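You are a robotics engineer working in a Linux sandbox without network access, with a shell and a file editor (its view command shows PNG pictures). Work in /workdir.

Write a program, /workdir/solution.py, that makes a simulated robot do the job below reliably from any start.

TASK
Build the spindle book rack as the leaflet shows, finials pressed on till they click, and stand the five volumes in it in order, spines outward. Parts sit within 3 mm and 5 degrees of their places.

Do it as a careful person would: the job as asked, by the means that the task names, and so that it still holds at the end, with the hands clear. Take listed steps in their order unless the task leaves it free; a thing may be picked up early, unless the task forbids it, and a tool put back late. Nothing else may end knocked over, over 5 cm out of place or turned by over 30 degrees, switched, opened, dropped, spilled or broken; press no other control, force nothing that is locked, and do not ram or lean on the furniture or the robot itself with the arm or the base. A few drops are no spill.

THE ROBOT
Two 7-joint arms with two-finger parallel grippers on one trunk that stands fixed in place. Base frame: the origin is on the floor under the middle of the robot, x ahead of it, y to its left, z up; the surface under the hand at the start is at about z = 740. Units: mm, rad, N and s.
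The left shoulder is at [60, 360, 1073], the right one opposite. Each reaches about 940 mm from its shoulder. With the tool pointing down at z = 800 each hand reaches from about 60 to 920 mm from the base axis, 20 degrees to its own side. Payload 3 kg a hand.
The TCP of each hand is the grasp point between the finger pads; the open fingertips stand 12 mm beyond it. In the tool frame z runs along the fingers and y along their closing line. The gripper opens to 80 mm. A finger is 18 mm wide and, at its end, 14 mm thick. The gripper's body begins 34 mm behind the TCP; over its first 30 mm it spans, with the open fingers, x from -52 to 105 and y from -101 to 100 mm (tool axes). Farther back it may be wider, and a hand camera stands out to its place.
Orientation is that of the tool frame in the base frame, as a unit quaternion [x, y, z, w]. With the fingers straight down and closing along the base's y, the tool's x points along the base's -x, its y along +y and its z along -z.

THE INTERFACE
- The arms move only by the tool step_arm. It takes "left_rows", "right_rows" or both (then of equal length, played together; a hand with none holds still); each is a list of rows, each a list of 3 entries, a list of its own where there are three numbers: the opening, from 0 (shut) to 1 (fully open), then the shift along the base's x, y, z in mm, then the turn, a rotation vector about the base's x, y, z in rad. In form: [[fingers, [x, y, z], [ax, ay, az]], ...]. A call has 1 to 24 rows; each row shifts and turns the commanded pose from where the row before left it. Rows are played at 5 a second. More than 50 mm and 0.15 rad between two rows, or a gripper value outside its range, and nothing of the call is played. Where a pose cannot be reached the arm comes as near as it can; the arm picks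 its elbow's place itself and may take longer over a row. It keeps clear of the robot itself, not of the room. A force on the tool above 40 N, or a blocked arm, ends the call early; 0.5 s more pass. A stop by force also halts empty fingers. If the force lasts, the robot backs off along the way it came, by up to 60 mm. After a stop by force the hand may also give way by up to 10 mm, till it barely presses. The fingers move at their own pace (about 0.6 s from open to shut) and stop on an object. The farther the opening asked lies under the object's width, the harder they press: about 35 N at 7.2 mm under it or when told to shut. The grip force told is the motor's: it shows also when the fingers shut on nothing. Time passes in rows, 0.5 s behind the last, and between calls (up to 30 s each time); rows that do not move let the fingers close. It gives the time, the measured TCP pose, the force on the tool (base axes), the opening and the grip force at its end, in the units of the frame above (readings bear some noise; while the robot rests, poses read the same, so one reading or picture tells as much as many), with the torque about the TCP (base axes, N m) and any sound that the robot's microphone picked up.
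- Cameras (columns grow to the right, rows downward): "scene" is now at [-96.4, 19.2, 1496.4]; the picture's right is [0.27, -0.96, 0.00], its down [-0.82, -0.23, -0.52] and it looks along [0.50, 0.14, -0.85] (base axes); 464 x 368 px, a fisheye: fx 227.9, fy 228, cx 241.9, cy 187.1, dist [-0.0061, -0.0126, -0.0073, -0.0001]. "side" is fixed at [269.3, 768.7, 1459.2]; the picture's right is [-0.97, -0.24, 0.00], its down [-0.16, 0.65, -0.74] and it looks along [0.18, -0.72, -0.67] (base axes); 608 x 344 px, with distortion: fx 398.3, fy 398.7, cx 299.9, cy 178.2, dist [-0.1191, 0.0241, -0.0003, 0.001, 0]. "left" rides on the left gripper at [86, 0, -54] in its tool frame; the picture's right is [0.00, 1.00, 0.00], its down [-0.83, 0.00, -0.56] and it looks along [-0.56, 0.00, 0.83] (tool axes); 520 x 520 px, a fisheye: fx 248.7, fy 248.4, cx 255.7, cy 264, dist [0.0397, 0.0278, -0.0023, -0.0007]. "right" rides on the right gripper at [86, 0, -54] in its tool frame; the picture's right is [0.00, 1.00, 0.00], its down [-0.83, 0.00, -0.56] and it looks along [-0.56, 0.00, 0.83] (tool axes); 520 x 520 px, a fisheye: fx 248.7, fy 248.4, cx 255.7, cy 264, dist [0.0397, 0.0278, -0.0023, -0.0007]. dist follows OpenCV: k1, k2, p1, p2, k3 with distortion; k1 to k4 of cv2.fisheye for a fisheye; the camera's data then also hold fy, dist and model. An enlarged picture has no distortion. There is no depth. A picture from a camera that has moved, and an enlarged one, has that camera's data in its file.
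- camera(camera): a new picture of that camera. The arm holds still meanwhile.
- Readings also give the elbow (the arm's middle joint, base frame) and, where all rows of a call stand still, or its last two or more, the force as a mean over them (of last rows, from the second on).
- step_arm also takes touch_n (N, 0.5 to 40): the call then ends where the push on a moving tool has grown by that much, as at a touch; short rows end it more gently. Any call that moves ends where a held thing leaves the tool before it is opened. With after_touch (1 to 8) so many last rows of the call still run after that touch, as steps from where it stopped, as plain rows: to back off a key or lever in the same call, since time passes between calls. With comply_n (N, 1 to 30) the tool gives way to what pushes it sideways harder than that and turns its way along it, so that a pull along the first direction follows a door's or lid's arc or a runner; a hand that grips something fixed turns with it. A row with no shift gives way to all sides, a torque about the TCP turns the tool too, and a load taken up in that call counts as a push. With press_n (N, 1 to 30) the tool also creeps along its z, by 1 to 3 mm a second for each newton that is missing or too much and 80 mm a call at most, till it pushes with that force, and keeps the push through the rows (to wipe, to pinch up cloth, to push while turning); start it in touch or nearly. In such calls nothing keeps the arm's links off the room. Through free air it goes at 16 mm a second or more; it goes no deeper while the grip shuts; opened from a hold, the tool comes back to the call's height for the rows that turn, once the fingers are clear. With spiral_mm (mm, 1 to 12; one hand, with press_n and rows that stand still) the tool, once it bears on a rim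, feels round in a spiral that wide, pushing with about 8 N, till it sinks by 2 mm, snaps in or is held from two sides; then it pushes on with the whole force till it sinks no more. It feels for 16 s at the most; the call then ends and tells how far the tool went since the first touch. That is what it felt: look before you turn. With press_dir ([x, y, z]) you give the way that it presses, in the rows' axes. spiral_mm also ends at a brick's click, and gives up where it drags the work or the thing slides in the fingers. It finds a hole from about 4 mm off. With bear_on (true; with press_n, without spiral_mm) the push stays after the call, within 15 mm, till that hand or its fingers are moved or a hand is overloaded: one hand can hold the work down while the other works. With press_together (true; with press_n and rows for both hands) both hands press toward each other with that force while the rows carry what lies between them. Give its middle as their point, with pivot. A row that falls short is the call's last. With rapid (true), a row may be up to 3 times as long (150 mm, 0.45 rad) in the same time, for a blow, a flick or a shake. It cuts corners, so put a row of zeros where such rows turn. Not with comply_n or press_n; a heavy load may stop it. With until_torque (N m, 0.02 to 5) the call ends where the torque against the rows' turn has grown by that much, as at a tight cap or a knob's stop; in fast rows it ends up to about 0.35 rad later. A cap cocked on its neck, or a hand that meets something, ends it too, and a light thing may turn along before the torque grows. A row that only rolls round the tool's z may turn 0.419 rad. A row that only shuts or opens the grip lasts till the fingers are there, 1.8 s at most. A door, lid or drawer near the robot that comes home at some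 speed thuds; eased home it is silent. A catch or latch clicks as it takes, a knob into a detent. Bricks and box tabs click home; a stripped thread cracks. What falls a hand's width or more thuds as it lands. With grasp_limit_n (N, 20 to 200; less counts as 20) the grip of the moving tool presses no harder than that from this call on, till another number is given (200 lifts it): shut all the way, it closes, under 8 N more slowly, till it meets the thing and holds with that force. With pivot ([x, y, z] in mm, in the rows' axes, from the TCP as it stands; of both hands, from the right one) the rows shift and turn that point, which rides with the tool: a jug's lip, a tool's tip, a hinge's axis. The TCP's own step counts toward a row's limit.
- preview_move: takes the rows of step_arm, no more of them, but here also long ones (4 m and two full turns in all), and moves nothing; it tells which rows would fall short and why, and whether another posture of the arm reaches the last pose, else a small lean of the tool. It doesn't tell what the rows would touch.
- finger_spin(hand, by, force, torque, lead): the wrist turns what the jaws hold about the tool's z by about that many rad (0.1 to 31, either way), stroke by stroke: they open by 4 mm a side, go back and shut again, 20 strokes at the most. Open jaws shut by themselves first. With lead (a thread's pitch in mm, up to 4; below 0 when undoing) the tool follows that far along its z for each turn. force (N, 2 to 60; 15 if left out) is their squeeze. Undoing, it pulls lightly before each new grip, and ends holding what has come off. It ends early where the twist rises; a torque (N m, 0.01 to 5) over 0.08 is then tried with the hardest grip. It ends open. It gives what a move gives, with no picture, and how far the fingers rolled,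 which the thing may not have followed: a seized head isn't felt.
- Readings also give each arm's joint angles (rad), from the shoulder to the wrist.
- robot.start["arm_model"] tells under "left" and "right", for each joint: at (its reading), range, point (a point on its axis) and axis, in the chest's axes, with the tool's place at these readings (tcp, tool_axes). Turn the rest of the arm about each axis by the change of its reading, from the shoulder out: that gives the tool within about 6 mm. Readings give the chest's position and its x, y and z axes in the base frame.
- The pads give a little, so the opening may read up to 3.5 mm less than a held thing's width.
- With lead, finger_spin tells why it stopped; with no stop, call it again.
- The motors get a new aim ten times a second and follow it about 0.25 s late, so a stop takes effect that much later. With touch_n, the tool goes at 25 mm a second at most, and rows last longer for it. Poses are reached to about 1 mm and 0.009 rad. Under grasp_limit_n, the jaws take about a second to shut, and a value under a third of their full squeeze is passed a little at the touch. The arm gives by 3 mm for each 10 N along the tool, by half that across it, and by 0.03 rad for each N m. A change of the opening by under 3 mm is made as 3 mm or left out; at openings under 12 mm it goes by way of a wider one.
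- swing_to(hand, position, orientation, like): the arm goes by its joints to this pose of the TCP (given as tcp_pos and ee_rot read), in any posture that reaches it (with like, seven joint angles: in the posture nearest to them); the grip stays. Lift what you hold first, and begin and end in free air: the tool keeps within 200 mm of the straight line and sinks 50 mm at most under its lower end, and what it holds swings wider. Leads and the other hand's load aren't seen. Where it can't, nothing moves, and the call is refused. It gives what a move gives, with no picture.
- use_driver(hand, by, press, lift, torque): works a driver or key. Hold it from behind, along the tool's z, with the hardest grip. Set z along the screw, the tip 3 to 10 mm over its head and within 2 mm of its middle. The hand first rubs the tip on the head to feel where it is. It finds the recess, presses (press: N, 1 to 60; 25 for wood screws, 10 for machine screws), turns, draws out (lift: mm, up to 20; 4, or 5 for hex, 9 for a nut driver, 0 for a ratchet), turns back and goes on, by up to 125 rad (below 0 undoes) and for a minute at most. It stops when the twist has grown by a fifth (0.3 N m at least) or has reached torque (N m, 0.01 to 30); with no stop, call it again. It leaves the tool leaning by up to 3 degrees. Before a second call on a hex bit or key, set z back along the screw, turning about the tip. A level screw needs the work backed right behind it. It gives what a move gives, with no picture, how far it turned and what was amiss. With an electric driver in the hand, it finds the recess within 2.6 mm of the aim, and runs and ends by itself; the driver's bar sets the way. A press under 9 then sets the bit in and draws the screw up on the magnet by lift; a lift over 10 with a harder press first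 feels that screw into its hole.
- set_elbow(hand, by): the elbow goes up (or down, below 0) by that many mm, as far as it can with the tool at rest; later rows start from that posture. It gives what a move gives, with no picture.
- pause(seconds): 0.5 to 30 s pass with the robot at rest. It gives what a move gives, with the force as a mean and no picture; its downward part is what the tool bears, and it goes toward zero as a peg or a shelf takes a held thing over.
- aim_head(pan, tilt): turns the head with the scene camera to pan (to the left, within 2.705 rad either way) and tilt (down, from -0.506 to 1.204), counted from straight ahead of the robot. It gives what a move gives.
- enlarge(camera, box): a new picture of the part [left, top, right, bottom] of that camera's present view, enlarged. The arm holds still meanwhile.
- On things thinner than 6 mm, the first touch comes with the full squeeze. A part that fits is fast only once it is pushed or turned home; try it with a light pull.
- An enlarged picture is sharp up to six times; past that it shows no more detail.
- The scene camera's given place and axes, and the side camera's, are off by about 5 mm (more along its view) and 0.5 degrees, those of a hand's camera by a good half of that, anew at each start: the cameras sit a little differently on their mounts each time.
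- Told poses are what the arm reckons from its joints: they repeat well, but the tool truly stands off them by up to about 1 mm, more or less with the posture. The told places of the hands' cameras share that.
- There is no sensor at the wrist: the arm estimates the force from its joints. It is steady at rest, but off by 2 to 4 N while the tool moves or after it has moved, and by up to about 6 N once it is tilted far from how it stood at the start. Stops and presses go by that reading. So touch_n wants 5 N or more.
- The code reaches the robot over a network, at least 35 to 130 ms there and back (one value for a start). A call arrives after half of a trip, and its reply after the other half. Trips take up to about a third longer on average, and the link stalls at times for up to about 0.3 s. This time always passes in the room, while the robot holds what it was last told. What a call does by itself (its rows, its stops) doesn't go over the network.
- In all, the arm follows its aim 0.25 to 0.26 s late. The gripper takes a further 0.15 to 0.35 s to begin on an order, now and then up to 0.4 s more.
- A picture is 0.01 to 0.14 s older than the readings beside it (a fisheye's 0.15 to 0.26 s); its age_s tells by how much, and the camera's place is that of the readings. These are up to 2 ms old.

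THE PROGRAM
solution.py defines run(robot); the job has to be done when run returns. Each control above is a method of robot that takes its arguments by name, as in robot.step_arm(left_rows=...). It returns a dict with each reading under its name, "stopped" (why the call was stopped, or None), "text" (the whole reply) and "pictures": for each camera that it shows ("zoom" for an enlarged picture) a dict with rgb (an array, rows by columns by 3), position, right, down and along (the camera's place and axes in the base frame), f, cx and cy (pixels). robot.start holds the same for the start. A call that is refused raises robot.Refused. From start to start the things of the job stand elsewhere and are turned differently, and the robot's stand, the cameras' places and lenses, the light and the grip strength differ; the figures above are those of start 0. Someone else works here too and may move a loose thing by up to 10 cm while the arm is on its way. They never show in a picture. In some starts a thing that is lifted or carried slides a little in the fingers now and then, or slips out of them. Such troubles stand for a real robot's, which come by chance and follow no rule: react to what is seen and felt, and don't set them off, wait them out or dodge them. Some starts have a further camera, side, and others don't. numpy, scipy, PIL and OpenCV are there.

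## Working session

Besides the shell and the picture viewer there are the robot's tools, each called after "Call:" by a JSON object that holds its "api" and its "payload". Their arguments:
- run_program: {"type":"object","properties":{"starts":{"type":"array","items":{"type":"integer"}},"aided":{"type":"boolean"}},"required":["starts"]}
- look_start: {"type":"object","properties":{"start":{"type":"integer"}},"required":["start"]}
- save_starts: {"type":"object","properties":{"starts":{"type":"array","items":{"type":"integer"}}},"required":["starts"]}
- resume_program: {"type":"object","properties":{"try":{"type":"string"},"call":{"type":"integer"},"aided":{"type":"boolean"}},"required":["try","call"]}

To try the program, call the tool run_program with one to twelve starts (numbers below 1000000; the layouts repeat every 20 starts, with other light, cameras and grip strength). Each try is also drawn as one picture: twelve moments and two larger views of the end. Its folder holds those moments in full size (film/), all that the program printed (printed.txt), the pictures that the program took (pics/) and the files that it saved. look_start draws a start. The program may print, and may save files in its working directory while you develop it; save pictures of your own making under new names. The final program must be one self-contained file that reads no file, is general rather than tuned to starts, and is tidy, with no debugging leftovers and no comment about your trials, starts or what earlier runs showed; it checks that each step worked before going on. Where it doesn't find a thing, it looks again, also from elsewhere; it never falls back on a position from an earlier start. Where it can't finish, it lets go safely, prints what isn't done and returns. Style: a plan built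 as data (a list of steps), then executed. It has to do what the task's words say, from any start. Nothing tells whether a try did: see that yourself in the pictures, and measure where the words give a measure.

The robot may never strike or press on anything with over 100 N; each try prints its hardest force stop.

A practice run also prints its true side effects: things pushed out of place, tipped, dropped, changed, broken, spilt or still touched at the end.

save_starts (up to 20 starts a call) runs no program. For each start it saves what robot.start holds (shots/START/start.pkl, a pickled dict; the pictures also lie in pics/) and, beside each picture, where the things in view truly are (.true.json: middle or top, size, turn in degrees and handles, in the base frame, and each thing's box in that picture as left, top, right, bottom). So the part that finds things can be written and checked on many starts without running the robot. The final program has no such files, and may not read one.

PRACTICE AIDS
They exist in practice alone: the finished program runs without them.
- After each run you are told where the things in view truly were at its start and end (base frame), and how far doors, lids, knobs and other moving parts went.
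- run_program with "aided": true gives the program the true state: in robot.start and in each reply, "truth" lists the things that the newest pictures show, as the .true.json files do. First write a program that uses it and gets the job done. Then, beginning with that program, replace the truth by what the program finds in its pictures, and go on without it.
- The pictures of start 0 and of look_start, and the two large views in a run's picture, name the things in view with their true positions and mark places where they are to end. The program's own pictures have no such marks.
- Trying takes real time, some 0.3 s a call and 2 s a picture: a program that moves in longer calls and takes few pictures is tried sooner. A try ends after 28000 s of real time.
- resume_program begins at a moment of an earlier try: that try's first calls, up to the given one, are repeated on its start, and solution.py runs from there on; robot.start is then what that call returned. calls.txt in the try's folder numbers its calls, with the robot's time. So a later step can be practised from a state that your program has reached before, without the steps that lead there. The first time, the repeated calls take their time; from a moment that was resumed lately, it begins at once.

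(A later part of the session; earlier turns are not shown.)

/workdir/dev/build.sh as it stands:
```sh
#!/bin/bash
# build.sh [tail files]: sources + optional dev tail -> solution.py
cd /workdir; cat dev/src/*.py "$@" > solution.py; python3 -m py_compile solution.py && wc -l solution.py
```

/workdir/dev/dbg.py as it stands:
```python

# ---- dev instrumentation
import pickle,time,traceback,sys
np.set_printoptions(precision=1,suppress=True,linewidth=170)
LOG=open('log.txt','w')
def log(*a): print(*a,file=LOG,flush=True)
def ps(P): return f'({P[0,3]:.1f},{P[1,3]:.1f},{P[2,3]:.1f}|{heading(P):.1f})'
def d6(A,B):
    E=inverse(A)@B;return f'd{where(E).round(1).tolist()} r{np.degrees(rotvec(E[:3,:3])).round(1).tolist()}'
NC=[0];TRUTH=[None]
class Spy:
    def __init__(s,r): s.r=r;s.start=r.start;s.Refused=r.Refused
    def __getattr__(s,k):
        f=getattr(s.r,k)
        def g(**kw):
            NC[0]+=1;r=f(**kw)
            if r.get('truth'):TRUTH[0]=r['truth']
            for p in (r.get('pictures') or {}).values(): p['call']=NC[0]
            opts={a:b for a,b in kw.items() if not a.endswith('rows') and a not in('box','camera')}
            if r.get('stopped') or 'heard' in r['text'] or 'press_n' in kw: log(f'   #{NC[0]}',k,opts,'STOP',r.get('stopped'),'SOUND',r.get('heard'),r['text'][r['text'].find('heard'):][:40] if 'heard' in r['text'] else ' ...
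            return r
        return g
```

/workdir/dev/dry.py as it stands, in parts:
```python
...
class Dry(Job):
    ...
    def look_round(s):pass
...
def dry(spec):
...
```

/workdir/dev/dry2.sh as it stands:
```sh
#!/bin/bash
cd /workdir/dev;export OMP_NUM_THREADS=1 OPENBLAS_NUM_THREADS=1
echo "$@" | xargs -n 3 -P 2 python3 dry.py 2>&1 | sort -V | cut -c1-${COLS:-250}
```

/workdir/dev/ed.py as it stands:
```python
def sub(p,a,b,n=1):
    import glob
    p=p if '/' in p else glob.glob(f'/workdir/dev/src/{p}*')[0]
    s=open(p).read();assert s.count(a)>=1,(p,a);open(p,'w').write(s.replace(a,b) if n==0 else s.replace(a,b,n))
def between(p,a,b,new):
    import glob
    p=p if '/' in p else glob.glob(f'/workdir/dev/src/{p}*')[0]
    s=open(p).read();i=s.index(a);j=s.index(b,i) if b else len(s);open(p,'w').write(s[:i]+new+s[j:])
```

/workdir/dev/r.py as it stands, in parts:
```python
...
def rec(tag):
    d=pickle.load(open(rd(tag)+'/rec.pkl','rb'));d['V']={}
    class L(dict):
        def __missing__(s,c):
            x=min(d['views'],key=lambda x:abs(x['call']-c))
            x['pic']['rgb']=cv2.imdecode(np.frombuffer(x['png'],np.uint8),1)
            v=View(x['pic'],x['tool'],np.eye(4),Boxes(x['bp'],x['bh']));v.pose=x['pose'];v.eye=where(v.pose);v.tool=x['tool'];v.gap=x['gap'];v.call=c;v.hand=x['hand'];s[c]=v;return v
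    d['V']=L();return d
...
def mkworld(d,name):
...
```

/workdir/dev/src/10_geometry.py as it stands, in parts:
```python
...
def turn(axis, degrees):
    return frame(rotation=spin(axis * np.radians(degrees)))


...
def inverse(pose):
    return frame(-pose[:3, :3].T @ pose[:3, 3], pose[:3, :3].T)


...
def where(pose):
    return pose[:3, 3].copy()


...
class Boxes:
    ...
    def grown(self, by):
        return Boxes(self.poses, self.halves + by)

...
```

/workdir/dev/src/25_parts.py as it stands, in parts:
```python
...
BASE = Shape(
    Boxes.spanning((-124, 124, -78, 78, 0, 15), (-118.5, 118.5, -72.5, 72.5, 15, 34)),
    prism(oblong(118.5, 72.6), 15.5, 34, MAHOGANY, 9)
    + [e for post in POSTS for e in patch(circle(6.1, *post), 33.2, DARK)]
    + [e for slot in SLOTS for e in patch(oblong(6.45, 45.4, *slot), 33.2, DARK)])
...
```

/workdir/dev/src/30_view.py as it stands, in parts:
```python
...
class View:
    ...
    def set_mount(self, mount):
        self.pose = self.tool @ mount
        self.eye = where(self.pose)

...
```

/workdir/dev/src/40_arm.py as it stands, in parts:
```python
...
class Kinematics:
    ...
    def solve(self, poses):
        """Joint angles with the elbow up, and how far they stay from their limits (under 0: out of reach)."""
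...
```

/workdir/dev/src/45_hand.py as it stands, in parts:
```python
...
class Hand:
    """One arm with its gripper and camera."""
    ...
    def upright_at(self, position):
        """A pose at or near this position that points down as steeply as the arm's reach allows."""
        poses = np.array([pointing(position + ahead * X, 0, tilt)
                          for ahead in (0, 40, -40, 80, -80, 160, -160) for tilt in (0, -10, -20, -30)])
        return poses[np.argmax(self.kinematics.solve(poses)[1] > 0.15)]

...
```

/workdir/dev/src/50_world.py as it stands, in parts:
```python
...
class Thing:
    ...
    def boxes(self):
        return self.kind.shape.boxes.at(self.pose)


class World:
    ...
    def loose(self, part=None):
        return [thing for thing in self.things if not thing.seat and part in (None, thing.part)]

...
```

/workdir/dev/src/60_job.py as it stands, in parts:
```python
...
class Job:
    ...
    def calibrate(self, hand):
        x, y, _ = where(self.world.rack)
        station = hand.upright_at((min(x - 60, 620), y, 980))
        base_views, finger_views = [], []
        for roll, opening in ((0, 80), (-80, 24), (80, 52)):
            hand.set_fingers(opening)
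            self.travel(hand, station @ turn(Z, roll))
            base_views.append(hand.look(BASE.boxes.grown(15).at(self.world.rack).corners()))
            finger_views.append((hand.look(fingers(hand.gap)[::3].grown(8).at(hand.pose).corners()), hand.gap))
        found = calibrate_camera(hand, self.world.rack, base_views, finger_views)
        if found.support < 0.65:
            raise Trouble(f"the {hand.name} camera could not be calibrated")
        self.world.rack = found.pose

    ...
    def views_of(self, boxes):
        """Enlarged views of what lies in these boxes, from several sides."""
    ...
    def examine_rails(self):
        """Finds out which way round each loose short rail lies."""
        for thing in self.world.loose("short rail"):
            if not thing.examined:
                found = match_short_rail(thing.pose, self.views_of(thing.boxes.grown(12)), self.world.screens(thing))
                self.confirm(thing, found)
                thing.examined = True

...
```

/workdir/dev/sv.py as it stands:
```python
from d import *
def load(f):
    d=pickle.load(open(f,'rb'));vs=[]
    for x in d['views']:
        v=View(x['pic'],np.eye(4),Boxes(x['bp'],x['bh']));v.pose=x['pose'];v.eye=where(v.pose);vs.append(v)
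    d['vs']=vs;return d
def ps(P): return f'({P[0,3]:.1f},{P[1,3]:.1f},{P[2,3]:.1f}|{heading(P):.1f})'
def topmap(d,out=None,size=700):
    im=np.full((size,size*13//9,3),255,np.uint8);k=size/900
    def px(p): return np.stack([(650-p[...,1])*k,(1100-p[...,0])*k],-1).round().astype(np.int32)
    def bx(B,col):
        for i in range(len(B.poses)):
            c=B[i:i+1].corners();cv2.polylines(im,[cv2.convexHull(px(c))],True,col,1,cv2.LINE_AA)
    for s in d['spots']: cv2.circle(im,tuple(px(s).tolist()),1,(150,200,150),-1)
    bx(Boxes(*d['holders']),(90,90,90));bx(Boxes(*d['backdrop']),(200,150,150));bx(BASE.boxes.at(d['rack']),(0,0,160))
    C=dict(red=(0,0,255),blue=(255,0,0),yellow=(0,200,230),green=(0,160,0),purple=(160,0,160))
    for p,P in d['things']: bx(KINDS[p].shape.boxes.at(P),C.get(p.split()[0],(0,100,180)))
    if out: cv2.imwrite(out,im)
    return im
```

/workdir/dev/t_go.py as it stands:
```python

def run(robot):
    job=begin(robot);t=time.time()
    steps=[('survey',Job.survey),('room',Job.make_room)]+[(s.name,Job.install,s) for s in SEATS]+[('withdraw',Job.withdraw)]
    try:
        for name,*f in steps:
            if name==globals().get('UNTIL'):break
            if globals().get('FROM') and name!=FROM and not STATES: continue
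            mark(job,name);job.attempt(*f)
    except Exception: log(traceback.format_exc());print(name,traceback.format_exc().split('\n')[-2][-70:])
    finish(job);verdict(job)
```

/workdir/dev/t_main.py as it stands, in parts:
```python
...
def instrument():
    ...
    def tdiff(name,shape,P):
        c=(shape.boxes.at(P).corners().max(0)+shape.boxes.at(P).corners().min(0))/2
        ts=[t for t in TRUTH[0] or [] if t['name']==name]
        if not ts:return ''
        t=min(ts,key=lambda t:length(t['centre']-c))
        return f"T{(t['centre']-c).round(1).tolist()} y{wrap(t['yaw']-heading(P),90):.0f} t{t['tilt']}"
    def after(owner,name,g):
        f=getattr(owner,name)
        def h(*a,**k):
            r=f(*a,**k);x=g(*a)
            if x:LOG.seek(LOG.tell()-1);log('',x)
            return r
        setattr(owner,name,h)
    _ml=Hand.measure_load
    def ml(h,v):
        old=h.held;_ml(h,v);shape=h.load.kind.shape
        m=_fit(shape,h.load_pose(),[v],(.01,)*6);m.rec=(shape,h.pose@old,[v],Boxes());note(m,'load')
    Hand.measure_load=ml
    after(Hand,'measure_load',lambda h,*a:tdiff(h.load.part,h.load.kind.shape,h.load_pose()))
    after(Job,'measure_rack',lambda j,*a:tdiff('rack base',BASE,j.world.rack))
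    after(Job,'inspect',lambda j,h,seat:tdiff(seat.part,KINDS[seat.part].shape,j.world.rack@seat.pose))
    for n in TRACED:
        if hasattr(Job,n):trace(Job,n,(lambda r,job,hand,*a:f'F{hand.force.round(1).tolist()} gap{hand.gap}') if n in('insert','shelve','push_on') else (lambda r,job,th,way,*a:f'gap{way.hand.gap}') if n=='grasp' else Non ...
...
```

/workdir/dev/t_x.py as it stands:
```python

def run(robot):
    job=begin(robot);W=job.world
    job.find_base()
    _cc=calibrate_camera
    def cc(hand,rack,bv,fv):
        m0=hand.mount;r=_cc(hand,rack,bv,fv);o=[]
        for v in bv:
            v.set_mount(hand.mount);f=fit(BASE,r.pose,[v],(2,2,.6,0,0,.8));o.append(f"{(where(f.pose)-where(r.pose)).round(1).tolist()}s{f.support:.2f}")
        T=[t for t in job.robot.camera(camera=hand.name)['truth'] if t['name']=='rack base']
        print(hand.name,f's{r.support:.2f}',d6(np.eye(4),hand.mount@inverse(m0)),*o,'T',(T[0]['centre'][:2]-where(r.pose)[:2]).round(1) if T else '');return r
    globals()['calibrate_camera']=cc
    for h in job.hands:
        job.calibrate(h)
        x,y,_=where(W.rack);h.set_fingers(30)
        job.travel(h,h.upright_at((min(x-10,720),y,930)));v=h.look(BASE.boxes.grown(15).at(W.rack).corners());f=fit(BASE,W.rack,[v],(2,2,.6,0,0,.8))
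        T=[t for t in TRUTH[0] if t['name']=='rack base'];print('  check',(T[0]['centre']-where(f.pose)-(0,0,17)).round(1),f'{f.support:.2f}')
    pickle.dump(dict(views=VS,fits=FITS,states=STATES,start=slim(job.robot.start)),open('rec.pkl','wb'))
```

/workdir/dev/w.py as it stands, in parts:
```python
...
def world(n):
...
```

```bash
cd /workdir; cat dev/r.py | head -40; cd dev; PYTHONPATH=. python3 - <<'E'
import os;os.chdir('/workdir')
from r import *
d=rec('046_start200');W,hands=mkworld(d,1)
for h in hands:
    k=h.kinematics;print(h.name,k.low.round(2),k.high.round(2))
    for x,y in((458,125),(450,18),(620,12),(620,135),(400,-60),(400,160),(620,-60)):
        st=h.upright_at((x,y,980))
        print(x,y,'tilt',round(float(np.degrees(np.arccos(-st[2,2])))),[ (r,round(float(k.solve(st@turn(Z,r))[1][0]),2)) for r in(-160,-120,-80,-40,0,40,80,120,160)])
E
```

```text
from sv import *
import os
def rd(tag):
    g=sorted(glob.glob(f'/workdir/runs/{tag}*'));return g[-1]
def rec(tag):
    d=pickle.load(open(rd(tag)+'/rec.pkl','rb'));d['V']={}
    class L(dict):
        def __missing__(s,c):
            x=min(d['views'],key=lambda x:abs(x['call']-c))
            x['pic']['rgb']=cv2.imdecode(np.frombuffer(x['png'],np.uint8),1)
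            v=View(x['pic'],x['tool'],np.eye(4),Boxes(x['bp'],x['bh']));v.pose=x['pose'];v.eye=where(v.pose);v.tool=x['tool'];v.gap=x['gap'];v.call=c;v.hand=x['hand'];s[c]=v;return v
    d['V']=L();return d
def overlay(d,c,gain=1.4,dots=True):
    im=np.clip(d['V'][c].lens['rgb'][:,:,::-1]*float(gain),0,255).astype(np.uint8).copy();k=0
    for call,who,s,pts,known in d['fits']:
        if call==c:
            col=[(0,255,0),(255,0,255),(0,255,255)][k%3];k+=1
            if dots:
                for p,kn in zip(pts,known): cv2.circle(im,tuple((p*8).round().astype(int).tolist()),8,col if kn else(255,255,0),-1,cv2.LINE_AA,3)
            cv2.putText(im,f'{who} {s:.2f}',(4,16+16*k),0,.5,col)
    cv2.putText(im,f'#{c}',(4,16),0,.55,(255,255,255),2);return im
def mkworld(d,name):
    s=[s for n,s in d['states'] if n==name][-1] if isinstance(name,str) else d['states'][name][1]
    class R:start=d['start']
    W=World();hands=[Hand(R,'right'),Hand(R,'left')]
    W.rack=s['rack'];W.leaflet=s['leaflet'];W.spots=s['spots'];W.backdrop=Boxes(*s['backdrop']);W.__dict__.update(s['extra'])
    W.holders=Shape(Boxes(*s['holders'][0]),s['hedges'],cores=Boxes(*s['holders'][1]))
    W.things=[Thing(p,P,None if k is None else SEATS[k]) for p,P,k in s['things']]
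    for h,x in zip(hands,s['hands']): h.mount=x.get('mount',h.mount)
    return W,hands
def wmap(W,size=500): return topmap(dict(spots=W.spots,holders=(W.holders.boxes.poses,W.holders.boxes.halves),backdrop=(W.backdrop.poses,W.backdrop.halves),rack=W.rack,things=[(t.part,t.pose) for t in W.things]),size=size)
if __name__=='__main__':
    ims=[]
    for a in sys.argv[1:]:
        if '_' in a: d=rec(a)
        elif a.startswith('map'): ims.append(cv2.resize(wmap(mkworld(d,int(a[3:] or -1))[0],720),(520,360),interpolation=cv2.INTER_AREA))
        elif a.endswith('n'): ims.append(overlay(d,int(a[:-1]),dots=False))
        else: ims.append(overlay(d,int(a)))
    mont(ims,'/workdir/tmp/o.png',min(len(ims),3))Traceback (most recent call last):
  File "<stdin>", line 2, in <module>
  File "/workdir/dev/r.py", line 1, in <module>
    from sv import *
  File "/workdir/dev/sv.py", line 1, in <module>
    from d import *
  File "/workdir/dev/d.py", line 1, in <module>
    import pickle,glob,sys,cv2,numpy as np
ModuleNotFoundError: No module named 'cv2'
```

```bash
cd /workdir; dev/py - <<'E'
from ed import *
sub('60','for roll, opening in ((0, 80), (-80, 24), (80, 52)):','for roll, opening in ((0, 80), (80, 24), (160, 52)):')
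sub('60','station @ turn(Z, roll))','station @ turn(Z, hand.side * roll))')
E
dev/build.sh dev/dbg.py dev/t_main.py dev/t_x.py; cat dev/dry.py
```

```text
2352 solution.py
# dry run of the planner: python3 dry.py SPEC... (layout number, or 'gN' generated, or a run tag)
import time,traceback
from w import *
from sv import ps
from r import rec,mkworld,wmap
class Fake:
    class Refused(Exception):pass
    def __init__(s,start):
        s.start=start;s.P={};s.gap={'left':80.,'right':80.};s.job=None;s.notes=[];s.rows=0
    def reply(s,**k):
        r=dict(stopped=None,text='',**k)
        for n,P in s.P.items(): r.update({n+'_tcp_pos':where(P),n+'_ee_rot':Rotation.from_matrix(P[:3,:3]).as_quat(),n+'_finger_gap':s.gap[n],n+'_contact_force':[0,0,0],n+'_joint angles':np.zeros(7)})
        return r
    def preview_move(s,**k): return dict(text='')
    def pause(s,**k): return s.reply()
    def step_arm(s,left_rows=None,right_rows=None,**o):
        n='left' if left_rows else 'right';rows=left_rows or right_rows;h=s.job.hands[n=='left'];W=s.job.world;Ps=[]
        for f,d,r in rows:
            if length(np.array(d))>50 or length(np.array(r))>.15: raise s.Refused('row too long')
            P=s.P[n];s.P[n]=frame(where(P)+d,spin(r)@P[:3,:3]);Ps.append(s.P[n]);s.rows+=1
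        if f==0 and s.gap[n]!=0 and not h.load:
            near=[t for t in W.things if t.kind.shape.boxes.at(t.pose).distances(where(s.P[n])).min()<6];s.gap[n]=h.width if near else 0
        elif f>0: s.gap[n]=f*80
        if o.get('touch_n')==28:s.P[n]=shift(z=11)@s.P[n]
        Ps=np.array(Ps);who=[x.name for x in traceback.extract_stack() if x.name in('push_on','press','draw_rack','shelve','push')]
        sp=h.kinematics.solve(Ps)[1].min()
        if sp<0: s.notes.append(f'REACH {n} {ps(Ps[-1])} {who}')
        if not who and not o.get('touch_n',99)<9:
            near=[t for t in W.things if t is h.load or t.kind.shape.boxes.at(t.pose).distances(Ps[:,:3,3]).min()<(20 if t.part=='finial' and not t.seat else 8) or t.seat in VOLUME_SEATS and Ps[:,2,3].min()>910]
            g=(PALM+fingers(s.gap[n])).gaps(Ps,W.obstacles(*near)).min()
            if g<-0.5: s.notes.append(f'HIT {g:.0f} {n} {ps(Ps[-1])} {[x.name for x in traceback.extract_stack()][-6:-2]}')
        return s.reply(heard='snap' if o.get('touch_n')==28 else None)
Hand.strays=lambda s:False
Hand.look=lambda s,p=None:None
class Dry(Job):
    last='REFUSED'
    def sight(s,h,t):pass
    def measure_rack(s,*a,**k):return True
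    def watch_rack(s,h):return True
    def measure_pin(s,*a):return True
    def inspect(s,*a):return np.eye(4)
    def look_round(s):pass
    def search(s,*a):pass
    def recover(s,n):
        s.robot.notes.append('trouble: '+s.last);Job.recover(s,n)
    def push(s,t,w):
        s.robot.notes.append('~PUSH-'+t.part[:5]);Job.push(s,t,w)
    def relocate(s,t,a,b):
        s.robot.notes.append('~'+t.part[:5]);Job.relocate(s,t,a,b)
_T=Trouble.__init__
def gen(k):
    rng=np.random.default_rng(k);W,hands=world(k%20 if k%20!=17 else 16);lx,ly,_=where(W.leaflet)
    W.things=[t for t in W.things if 'rail' not in t.part and t.part!='finial']
    if rng.random()<.15:W.rack=W.rack@turn(Z,180)
    for p in['long rail']+['short rail']*2+['finial']*4: add(W,p,rng)
    return W,hands
def add(W,p,rng):
    lx,ly,_=where(W.leaflet);K=KINDS[p]
    while 1:
        yaw=rng.uniform(0,360) if p=='finial' or p=='short rail' and rng.random()<.3 else 90+rng.normal(0,7)+180*rng.integers(2)
        P=flat(lx+rng.uniform(-375,50),ly+rng.uniform(-450,190),740,yaw)@K.rest;c=K.shape.boxes.at(P).corners()
        if K.shape.boxes.gaps(P,W.obstacles())[0]>10 and c[:,0].min()>lx-395 and c[:,0].max()<lx+65: W.things.append(Thing(p,P));return
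def make(spec):
    if spec[0]=='g':return gen(int(spec[1:]))+(WS[0]['start'],)
    if '_' in spec: d=rec(spec);return mkworld(d,0)+(d['start'],)
    n=int(spec);W,hands=world(n)
    if n==17: W.leaflet=W.leaflet@shift(50);W.backdrop=W.backdrop.at(shift(50));W.spots=W.spots+(50,0)
    rng=np.random.default_rng(n)
    while W.missing('finial')>0:add(W,'finial',rng)
    return W,hands,WS[n]['start']
def dry(spec):
    W,hands,start=make(spec);R=Fake(start);job=R.job=Dry(R);job.world=W;r0=W.rack;t=time.time();im0=wmap(W,400)
    if spec[0]=='g' or '_' not in spec:
        lx,ly,_=where(W.leaflet);W.spots=np.array([(x,y) for x in np.arange(lx-360,lx+60,30) for y in np.arange(-670,ly+200,30)])
    for h in job.hands: h.pose=R.P[h.name]=h.home
    def ti(s,m):job.last=m;_T(s,m)
    Trouble.__init__=ti;res='ok'
    for name,step,*a in PLAN[1:]:
        if step.__name__=='check':continue
        try: job.attempt(getattr(Dry,step.__name__),*a)
        except (Trouble,R.Refused) as e: res=f'FAIL {name}: {e}';break
    notes=[n for k,n in enumerate(R.notes) if n not in R.notes[:k] or n[0]=='~']
    print(spec,res,f'{time.time()-t:.0f}s drawn {distance(r0,W.rack):.0f}',' '.join(n for n in notes if n[0]=='~'),*[n for n in notes if n[0]!='~'][:4],flush=True)
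    cv2.imwrite(f'/workdir/tmp/dry_{spec}.png',np.hstack([im0,wmap(W,400)]));return job
if __name__=='__main__':
    for s in sys.argv[1:]:dry(s)
```

```bash
cd /workdir; dev/py - <<'E'
from ed import *
sub('/workdir/dev/dry.py',"    def look_round(s):pass\n","    def look_round(s):pass\n    def examine_rails(s):\n        for t in s.world.loose('short rail'):\n            if not t.examined: s.views_of(t.boxes.grown(12));t.examined=True\n")
sub('/workdir/dev/t_main.py',"    _ml=Hand.measure_load\n","""    _cc=calibrate_camera
    def cc(hand,rack,bv,fv):
        m0=hand.mount;r=_cc(hand,rack,bv,fv);o=[]
        for v in bv:
            v.set_mount(hand.mount);f=_fit(BASE,r.pose,[v],(2,2,.6,0,0,.8));o.append(f"{(where(f.pose)-where(r.pose)).round(1).tolist()}s{f.support:.2f}")
        log('CAL',hand.name,f's{r.support:.2f}',d6(np.eye(4),hand.mount@inverse(m0)),*o,tdiff('rack base',BASE,r.pose));return r
    globals()['calibrate_camera']=cc
    _ml=Hand.measure_load
""")
E
time dev/dry2.sh 0 7 046_start211 046_start208 g5 g8
```

```text
0 ok 38s drawn 21 ~long  ~finia ~finia ~finia
7 ok 33s drawn 21 ~long  ~finia ~finia
046_start208 ok 39s drawn 31 ~long  ~finia ~finia ~finia
046_start211 ok 32s drawn 31 ~long  ~finia
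g5 ok 33s drawn 21 ~finia ~finia ~finia
g8 ok 31s drawn 21 ~short
real	1m43.738s
user	3m24.770s
sys	0m0.910s
```

```bash
cd /workdir; cat dev/src/25_parts.py; sed -n 66,181p dev/src/52_survey.py
```

```text
# ---------------------------------------------------------------- the parts
# A part's frame has its origin in the middle of its foot, z up, and x across the way it is gripped (along it for a
# rail). The base's x runs to the right and its y to the back, seen from its label.

TABLE = 740.0
POSTS = [(-101.5, 56), (101.5, 56), (-101.5, -56), (101.5, -56)]
SLOTS = [(u, -8) for u in (-58.8, -19.6, 19.6, 58.8)]
COVERS = {"red": (0, 1, -0.1), "blue": (0, -0.6, -0.8), "yellow": (0, 0.3, 0.95), "green": (0, -0.9, 0.4),
          "purple": (0, 0.35, -0.95)}

BASE = Shape(
    Boxes.spanning((-124, 124, -78, 78, 0, 15), (-118.5, 118.5, -72.5, 72.5, 15, 34)),
    prism(oblong(118.5, 72.6), 15.5, 34, MAHOGANY, 9)
    + [e for post in POSTS for e in patch(circle(6.1, *post), 33.2, DARK)]
    + [e for slot in SLOTS for e in patch(oblong(6.45, 45.4, *slot), 33.2, DARK)])

SPINDLE = Shape.lathed(
    Boxes.spanning((-6, 6, -6, 6, 0, 14), (-9, 9, -9, 9, 14, 72), (-4, 4, -4, 4, 72, 96)),
    ([(0, 4.9), (1.2, 5.9), (14, 5.9)], (0.5, 0, 1)),
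    ([(14, 8.7), (20, 8.9), (24.5, 6.8), (36, 8.4), (56, 6.9), (62, 8.8), (71.8, 8.8)], MAHOGANY),
    ([(71.8, 3.9), (94, 3.9), (96, 2.8)], (0.3, 0.7, 1.5)))

FINIAL = Shape.lathed(
    Boxes.spanning((-9, 9, -9, 9, 0, 13), (-10, 10, -10, 10, 13, 29.5)),
    ([(0, 9), (11.3, 9), (13.3, 7.05), (17.3, 9.3), (18.1, 9.7), (19.1, 10), (20.1, 10.1), (21.8, 10), (23, 9.7),
      (24, 9.4), (25, 8.9), (25.9, 8.3), (26.7, 7.3), (27.4, 5.9), (28.2, 3.2), (29.4, 0.1)], BRASS))
BALL = shift(z=20.1)  # where the finial is widest
ON_ITS_SIDE = shift(-14.6, 0, 9) @ turn(Y, 87)
PIN = Shape.lathed(Boxes(), ([(0.5, 3.9), (8, 3.9), (10, 2.8)], (0, 0.7, 1.5)))  # as far as it stands over the rails


def divider_shape():
    angles = np.radians(np.linspace(0, 90, 5))
    corner = np.c_[np.cos(angles), np.sin(angles)] * 18 + (26.8, 57.8)
    outline = np.r_[[(-44.8, 0.2), (44.8, 0.2)], corner, corner[::-1] * (-1, 1)]
    shape = Shape(Boxes.spanning((-45, 45, 0, 76, -6, 6)), prism(outline, -5.9, 5.9, (0.3, 2, 0), 9, 8),
                  cores=Boxes.spanning((-43, 43, 2, 62, -4.5, 4.5), (-32, 32, 2, 74, -4.5, 4.5)))
    return shape.at(frame(rotation=np.array([Y, Z, X]).T))


def rail_shape(hole, laps):
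    """A rail with a hole that far to either side. laps gives, for each halved end, the heights that it spans."""
    low, high = (side * (hole - 9 if side in laps else hole + 9.1) for side in (-1, 1))
    edges = prism(oblong((high - low) / 2, 9.1, (high + low) / 2), 0, 14, BEECH)
    spans = [(low, high, -9, 9, 0, 14)]
    for side, (foot, top) in laps.items():
        edges = [e for e in edges if side * e[0, 0] < hole - 9.1 or not foot <= e[0, 2] <= top]
        edges += [e for e in prism(oblong(9.1, 9.1, side * hole), foot, top, BEECH, 6) if side * e[0, 0] > hole - 9]
        spans.append((side * (hole - 12), side * (hole + 9), -9, 9, foot, top))
    for side in (-1, 1):
        edges += patch(circle(4.3, side * hole, 0, 12), laps.get(side, (0, 14))[1] - 0.3, DARK)
    return Shape(Boxes.spanning(*spans), edges, cores=Boxes.spanning(*spans).grown(-1.5))


def book_shape(cover):
    """A volume. Its few edges that run across are set closer, as they alone tell how far back it stands."""
    coarse, fine = (prism(oblong(11.8, 50), 0, 142, np.multiply(cover, 1.5) + (-0.3, 0, 0), step)
                    + patch(oblong(9.95, 47.7, 0, 0.6), 139, BRIGHT, 0.7 * step) for step in (12, 2.2))
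    edges = [e for e in coarse if abs(e[1, 0]) < 0.5]
    edges += [e for e in fine if abs(e[1, 0]) > 0.5 and abs(e[0, 0]) < 9.5 and e[0, 1] < 49.9 and e[0, 2] < 141]
    return Shape(Boxes.spanning((-12, 12, -50, 50, 0, 142)), edges, cores=Boxes.spanning((-10, 10, -48, 48, 2, 136)))


def holder_shape(half_x, half_y, height):
    return Shape(Boxes.spanning((-half_x, half_x, -half_y, half_y, 0, height)),
                 prism(oblong(half_x, half_y), 0, height, SLATE, 12))


def pad_shape(side):
    """The dark pad of a finger, in the tool's frame with the jaws shut."""
    edges = [edge((9, side * y, 10.2), Y, Z, X, Z, DARK) for y in np.linspace(1.5, 8.5, 5)]
    edges += [edge((9, side * 9.5, z), Z, side * Y, X, X, DARK) for z in np.linspace(-3, 9, 7)]
    edges += [edge((-9, side * y, -4.65), Y, -Z, -Z, -X, DARK) for y in np.linspace(1, 6, 4)]
    return Shape(Boxes(), edges)


DIVIDER, BOOK = divider_shape(), book_shape((0, 0, 0))
LONG_RAIL, SHORT_RAIL = rail_shape(101.5, {-1: (0, 7), 1: (0, 7)}), rail_shape(56, {1: (7, 14)})
PADS = {side: pad_shape(side) for side in (-1, 1)}

# The leaflet's frame lies in the middle of its foot, with x to the back. It leans, it is known by its drawing of the
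# rack from above, and it stands before a wall.
LEAFLET = Shape(
    Boxes.spanning((-213, 213, 0, 312, -100, 0)),
    patch(oblong(54.6, 33.7, 100.3, 48.4), 0, DARK)
    + [e for k in range(-2, 3) for e in patch(oblong(4.3, 20.3, 100.3 + 17.3 * k, 45.2), 0, BRIGHT, 10)],
).at(turn(Y, 11) @ frame(rotation=np.array([-Y, Z, -X]).T))
WALL = Shape(Boxes.spanning((0, 600, -430, 1500, 0, 1500)),
             [edge((0, y, 0), Y, -X, Z, Z, (0, -1, -2)) for y in np.linspace(-370, -250, 25)]).at(shift(97.5))


@dataclass(eq=False)
class Grip:
    """A way to hold a part: the tool's pose in the part's frame, and the width between the jaws."""
    pose: np.ndarray
    width: float
    cost: float = 0.0  # how much worse than the best way it is


@dataclass(eq=False)
class Kind:
    """What is known of one kind of part. Heights count from its seat in the rack."""
    shape: Shape
    period: float  # the turn about z after which it looks the same
    grips: list
    mouth: float  # the height at which it begins to enter
    releases: tuple  # heights at which it may be let go
    leans: tuple  # how it may lie after a fall, in degrees about y
    stages: list  # poses on the table, with grips to bring it there: the grips above, or those of the stage before, go on

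    def __post_init__(self):
        self.rest, grips = self.stages[0]
        self.stages[0] = self.rest, self.grips + grips

    def turns(self):
        return np.array([turn(Z, yaw) for yaw in np.arange(0, 360, self.period)])


def top_grips(width, height, yaws, tilts, offsets=(0,), cost=0.0):
    """Grips from above; a tilted hand holds higher, as one corner of its fingers reaches lower."""
    return [Grip(pointing((offset, 0, height + abs(tilt) / 15), yaw, tilt), width, cost + abs(tilt) / 10 + abs(offset) / 25)
            for yaw in yaws for tilt in tilts for offset in offsets]


def low_grips(rest, width, spots, yaws, tilts, cost=0.0):
    """Grips on a part in this rest, over spots of the table, with the fingertips just off it. The first tilt is best."""
    return [Grip(inverse(rest) @ pointing((*spot[:2], 14.5 + min(abs(tilt) / 12, 2)), yaw, tilt), width,
                 cost + abs(tilt - tilts[0]) / 15) for spot in spots for yaw in yaws for tilt in tilts]


def finial_grips(tilts):
    """Grips on a lying finial from all sides: on its ball, keeping off the collar, or from its ball to its foot."""
    grips, centre = [], where(ON_ITS_SIDE @ BALL)
    for skew in np.linspace(-45, 45, 13):
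        along = turn(Z, skew)[:3, 0]
        grips += low_grips(ON_ITS_SIDE, 20, [centre + along * abs(skew) / 9], (skew, skew + 180), tilts, abs(skew) / 10)
        ball, foot = centre + 9.7 * along, where(ON_ITS_SIDE) - 9 * np.sign(skew) * Y
        grips += low_grips(ON_ITS_SIDE, round((ball - foot) @ along), [(ball + foot) / 2], (skew - 90, skew + 90), tilts, 4)
    return grips


TILTS = (0, -15, -30, 15)
UPRIGHT = np.eye(4)
FLAT_DIVIDER, DIVIDER_ON_EDGE = shift(-38, 0, 6) @ turn(Y, 90), shift(0, 38, 45) @ turn(X, 90)
LYING_SPINDLE = shift(-48, 0, 8.9) @ turn(Y, 90)
KINDS = {
    "divider": Kind(
        DIVIDER, 180, top_grips(12, 65, [90], TILTS) + top_grips(12, 70, [90], TILTS, cost=1), 16, (1, 5), (0, 16, 35, 55, 74, 90),
        [(UPRIGHT, [Grip(pointing((0, np.sign(tilt) * 29, 60), 90, tilt), 12, 4) for tilt in (45, -45)]),
         (DIVIDER_ON_EDGE, low_grips(FLAT_DIVIDER, 76, [(0, 0)], (90, -90), (48, 54, 42, -35))),
         (FLAT_DIVIDER, low_grips(FLAT_DIVIDER, 76, [(0, 0), (0, 20), (0, -20)], (90, -90), (0, -20, 20)))]),
    "spindle": Kind(
        SPINDLE, 15, top_grips(8, 87, [0], TILTS) + top_grips(8, 94, [0], TILTS, cost=1), 14, (1, 4, 7),
        (0, 22, 42, 60, 76, 90, 105, 122, 140),
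        [(UPRIGHT, low_grips(LYING_SPINDLE, 17.6, [(21, 0)], [0], (48, 54, 42), 3)
          + low_grips(LYING_SPINDLE, 17.6, [(21, 0)], [180], [-35], 4)),
         (LYING_SPINDLE, low_grips(LYING_SPINDLE, 17.6, [(-31, 0), (19, 0)], (0, 180), (0, -20, -35, 20, 35, 50)))]),
    "long rail": Kind(
        LONG_RAIL, 180, top_grips(18, 14.5, [0], (0, -15, 15), (0, -30, 30)), 24, (1, 6, 12), (0, 8, 16, 26),
        [(UPRIGHT, top_grips(18, 14.5, [0], (0, -25, 25), (-55, 55, -80, 80)))]),
    "short rail": Kind(
        SHORT_RAIL, 360, top_grips(18, 14.5, [0, 180], (0, -15, 15), (0, -20, 20)), 24, (1, 6, 11), (0, 10, 22, 36),
        [(UPRIGHT, top_grips(18, 14.5, [0, 180], (0, -25, 25), (-38, 38, -54, 54)))]),
    "finial": Kind(
        FINIAL, 15, low_grips(ON_ITS_SIDE, 20, [where(ON_ITS_SIDE @ BALL)], [0], (48, 54, 42)), 10, (0,), (87, 0),
        [(ON_ITS_SIDE, finial_grips((0, -15, -25, -35, 22)))]),
    **{colour + " volume": Kind(
        book_shape(cover), 360, top_grips(24, 136, [90, -90], TILTS) + top_grips(24, 141, [90, -90], TILTS, cost=1.5), 60, (1,),
        (0, 12, -12, 25, -25), [(UPRIGHT, [])]) for colour, cover in COVERS.items()},
}

# Each holder with what it holds, and where.
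HOLDERS = {
    "divider": (holder_shape(94.7, 55.7, 13.5), DIVIDER, [shift(x, 0, 6) for x in (-72, -24, 24, 72)]),
    "spindle": (holder_shape(95, 21.7, 17.5), SPINDLE, [shift(x, 0, 8) for x in (-75, -25, 25, 75)]),
    "volume": (holder_shape(87.8, 126.9, 15), BOOK,
               [shift(x, y, 6) for x, y in ((-66, 68), (0, 68), (66, 68), (-33, -68), (33, -68))]),
}


@dataclass(eq=False)
class Seat:
    """A place in the rack, in the base's frame, and the kind of part that belongs there."""
    name: str
    part: str
    pose: np.ndarray

    def holds(self, error):
        """Whether a part sits right that is seen to be off its place by this error. None can sit too low, and a
        finial that is on its pin cannot be off to a side."""
        if error is None:
            return False
        middle = KINDS[self.part].shape.boxes.middle()
        x, y, z = apply(error, middle) - middle
        if self.part == "finial":
            return np.hypot(x, y) < 7 and z < 2.8
        return length((x, y, max(z, 0))) < 2.8 and angle(error, np.eye(4)) < 4.5


CORNERS = ["back left", "back right", "front left", "front right"]
DIVIDER_SEATS = [Seat(f"divider {k + 1}", "divider", shift(*slot, 18)) for k, slot in enumerate(SLOTS)]
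SPINDLE_SEATS = [Seat(f"{corner} spindle", "spindle", shift(*post, 20)) for corner, post in zip(CORNERS, POSTS)]
RAIL_SEATS = [Seat("back rail", "long rail", shift(0, 56, 92)),
              Seat("left rail", "short rail", flat(-101.5, 0, 92, 90)),
              Seat("right rail", "short rail", flat(101.5, 0, 92, 90))]
FINIAL_SEATS = [Seat(f"{corner} finial", "finial", shift(*post, 106)) for corner, post in zip(CORNERS, POSTS)]
VOLUME_SEATS = [Seat(f"volume {k + 1}", colour + " volume", shift(39.2 * (k - 2), -7.3, 34))
                for k, colour in enumerate(COVERS)]
SEATS = DIVIDER_SEATS + SPINDLE_SEATS + RAIL_SEATS + FINIAL_SEATS + VOLUME_SEATS




def tint(views, points, screens):
    """The redness and yellowness at each of the points, by the views that show it; not a number if none does."""
    shown = np.array([view.shows(points, screens) for view in views])[..., None]
    total = (shown * [view.colour(points)[:, 1:] for view in views]).sum(0)
    return total / np.where(shown.any(0), shown.sum(0), np.nan)


def name_volumes(world, views, poses, table):
    """Tells the volumes at these poses apart by the colours of their covers."""
    screens = sum((BOOK.cores.at(pose) for pose in poses), world.screens())
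    cover = np.array([(x, y, z) for x in (-12, 12) for y in range(-40, 41, 20) for z in range(90, 136, 15)]
                     + [(x, -50, z) for x in (-8, 8) for z in range(90, 136, 15)])
    hues = unit(np.array([np.nanmedian(tint(views, apply(pose, cover), screens), 0) for pose in poses]) - table + (0.07, 0.15))
    likeness = hues @ np.array(list(COVERS.values()))[:, 1:].T
    order = max(itertools.permutations(COVERS), key=lambda order: sum(
        likeness[k, list(COVERS).index(colour)] for k, colour in enumerate(order)))
    return [Thing(colour + " volume", pose) for colour, pose in zip(order, poses)]


def seam(pose, views, screens):
    """How plainly the fine line shows that parts the lap of a short rail at this pose from its body."""
    points = apply(pose, [[(x, y, 14) for y in range(-6, 7)] for x in np.arange(43.5, 50.6, 0.25)])
    profiles = [view.colour(points)[..., 0].mean(1) for view in views if view.shows(points[::7, ::4], screens).all()]
    return sum(max(0.0, (np.minimum(p[:-16], p[16:]) - p[8:-8]).max()) for p in profiles) / max(len(profiles), 1)


def match_resting(shape, pose, views, screens):
    """The best fit of a shape that rests about there. A lying finial may point any way."""
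    middle = shift(*shape.boxes.at(pose).middle())
    rests = [turn(Z, yaw) @ inverse(middle) @ pose for yaw in range(0, 360, 30 if shape is FINIAL and pose[2, 2] < 0.7 else 360)]
    spread = (3, 3, 0, 0, 0, 10) if shape is FINIAL else (3, 3, 0.5 * views[0].enlarged, 0, 0, 2)
    return best(Match(match.pose @ rest, match.support)
                for rest in rests for match in [fit(shape.at(rest), middle, views, spread, screens)])


def match_short_rail(pose, views, screens):
    """The best fit of a short rail that lies about there, one way round or the other."""
    found = [match_resting(SHORT_RAIL, pose @ turn(Z, yaw), views, screens) for yaw in (0, 180)]
    return max(found, key=lambda match: match.support + 3 * seam(match.pose, views, screens))


def match_finial(pose, views, screens):
    """The best fit of a finial that lies within a finger's width of there."""
    region = around(shift(*FINIAL.boxes.at(pose).middle()), 14)
    found = scan(FINIAL.at(ON_ITS_SIDE), views, *region, count=2, foot=pose[2, 3] - ON_ITS_SIDE[2, 3], cell=1.5)
    return best(match_resting(FINIAL, start, views, screens) for start in [pose] + [match.pose @ ON_ITS_SIDE for match in found])


def match_fallen(shape, pose, views, screens, doubt=1.0):
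    """The best fit of a shape that lies about like that, be it level or not."""
    middle = shift(*shape.boxes.middle())
    spread = np.multiply(doubt, (4, 4, 4, 6, 6, 0 if shape.turned else 6))
    found = fit(shape.at(inverse(middle)), pose @ middle, views, spread, screens)
    return Match(found.pose @ inverse(middle), found.support)


def find_fallen(world, views, kind, region):
    """The likeliest ways in which a part of this kind lies in the region, on whatever there is and however it leans."""
    shape, starts = kind.shape, []
    for lean, level in itertools.product(kind.leans, (0, 8, 16, 25, 34, 48, 62, 78, 94)):
        rest = turn(Y, lean) @ shift(*-shape.boxes.middle())
        rest = shift(z=-shape.boxes.lowest(rest)) @ rest
        starts += [Match(match.pose @ rest, match.support)
                   for match in scan(shape.at(rest), views, *region, 360 if lean else kind.period, 4, TABLE + level)
                   if world.holds_up(shape.boxes, match.pose @ rest, 8)]
    matches = [match_fallen(shape, start.pose, views, world.screens()) for start in ranked(starts)[:40]]
    found = []
    for match in ranked(matches):
        if world.holds_up(shape.boxes, match.pose, 5) and all(distance(match.pose, other.pose) > 12 for other in found):
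            found.append(match)
    return found


def find_loose(world, views, part):
    """Looks for the missing parts of this kind on the free table."""
    kind = KINDS[part]
    found = []
    for match in scan(kind.shape.at(kind.rest), views, *WHOLE_TABLE, 360 if kind.shape is FINIAL else 180, world.missing(part) + 5):
        if match.support > 0.25 and kind.shape.boxes.gaps(match.pose @ kind.rest, world.obstacles())[0] > -6:
            close = match_resting(kind.shape, match.pose @ kind.rest, views, world.screens())
            found.append(Match(close.pose, (2 * close.support + match.support) / 3))
    for match in ranked(found):
        if match.support > SEEN and world.missing(part) and kind.shape.boxes.gaps(match.pose, world.obstacles())[0] > -4:
            world.add(part, match.pose)


def find_missing(world, views):
    """Looks for the parts that are not accounted for, in the holders and on the table."""
    for part, kind in KINDS.items():
        for place in world.places.get(part.split()[-1], ()):
            if world.missing(part) and all(distance(thing.pose, place) > 10 for thing in world.things):
                found = match_resting(kind.shape, place, views, world.screens())
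                if found.support > SEEN:
                    world.add(part, found.pose)
        if world.missing(part):
            find_loose(world, views, part)


def table_tint(world, views):
    """The table's own redness and yellowness, as it shows before the rack."""
    points = where(world.rack) + [(x, y, 0) for x in range(-220, -90, 12) for y in range(-300, 100, 12)]
    return np.nanmedian(tint(views, points, world.screens()), 0)


def find_spots(world, views, table):
    """A grid of places where the table top goes on for a good way all round."""
    grid = np.moveaxis(np.mgrid[200:950:15, -700:400:15], 0, -1).astype(float)
    points = np.c_[grid.reshape(-1, 2), np.full(grid[..., 0].size, TABLE)]
    wooden = tint(views, points, world.screens())[:, 1] > table[1] - 0.07
    top = (wooden | (world.obstacles().distances(points).min(1) < 20)).reshape(grid.shape[:2]).astype(np.uint8)
    top = cv2.erode(cv2.morphologyEx(top, cv2.MORPH_CLOSE, np.ones((3, 3))), np.ones((7, 7)), borderValue=0)
    world.spots = grid[::2, ::2][top[::2, ::2] > 0]
```

```bash
cd /workdir; dev/build.sh dev/dbg.py dev/t_main.py dev/t_go.py; tail -4 solution.py | cut -c1-100; ls runs | tail -2; cat dev/sm.sh dev/stats.py
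```

```text
2352 solution.py
            if globals().get('FROM') and name!=FROM and not STATES: continue
            mark(job,name);job.attempt(*f)
    except Exception: log(traceback.format_exc());print(name,traceback.format_exc().split('\n')[-2][
    finish(job);verdict(job)
048_start246
048_start247
#!/bin/bash
# sm.sh RUN : troubles and stops with the step they came in
for d in /workdir/runs/$1*; do echo "== $(basename $d) $(tail -1 $d/printed.txt | cut -c1-80)"; awk '/^#[0-9]+ [a-z_]+/{step=$0} /!!/{m=$0; sub(/^ */,"",m); if(m!=last||step!=ls)print substr(step,1,40) " | " substr(m,1,120); last=m; ls=step}' $d/log.txt | head -${2:-12}; done
import glob,re,sys,numpy as np
np.set_printoptions(precision=1,suppress=True)
S={}
for f in sorted(sum((glob.glob(f'/workdir/runs/{a}*/log.txt') for a in sys.argv[1:]),[])):
    step=''
    for l in open(f):
        m=re.match(r'#\d+ install (.*)',l)
        if m:step=re.search('divider|spindle|rail|finial|volume',m[1])[0]
        m=re.search(r'(re_rack|load|inspect) @(\d+) s([\d.]+) d\[(.*?)\].*T\[(.*?)\]',l)
        if m and step:
            v=[float(x) for x in m[5].split(',')]
            if max(map(abs,v))<8:S.setdefault((m[1],step),[]).append(v+[float(m[3])*10])
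for k in sorted(S):
    a=np.array(S[k]);print(k,len(a),'mean',a.mean(0),'sd',a.std(0),'max',np.abs(a).max(0)[:3],'min s',a[:,3].min())
```

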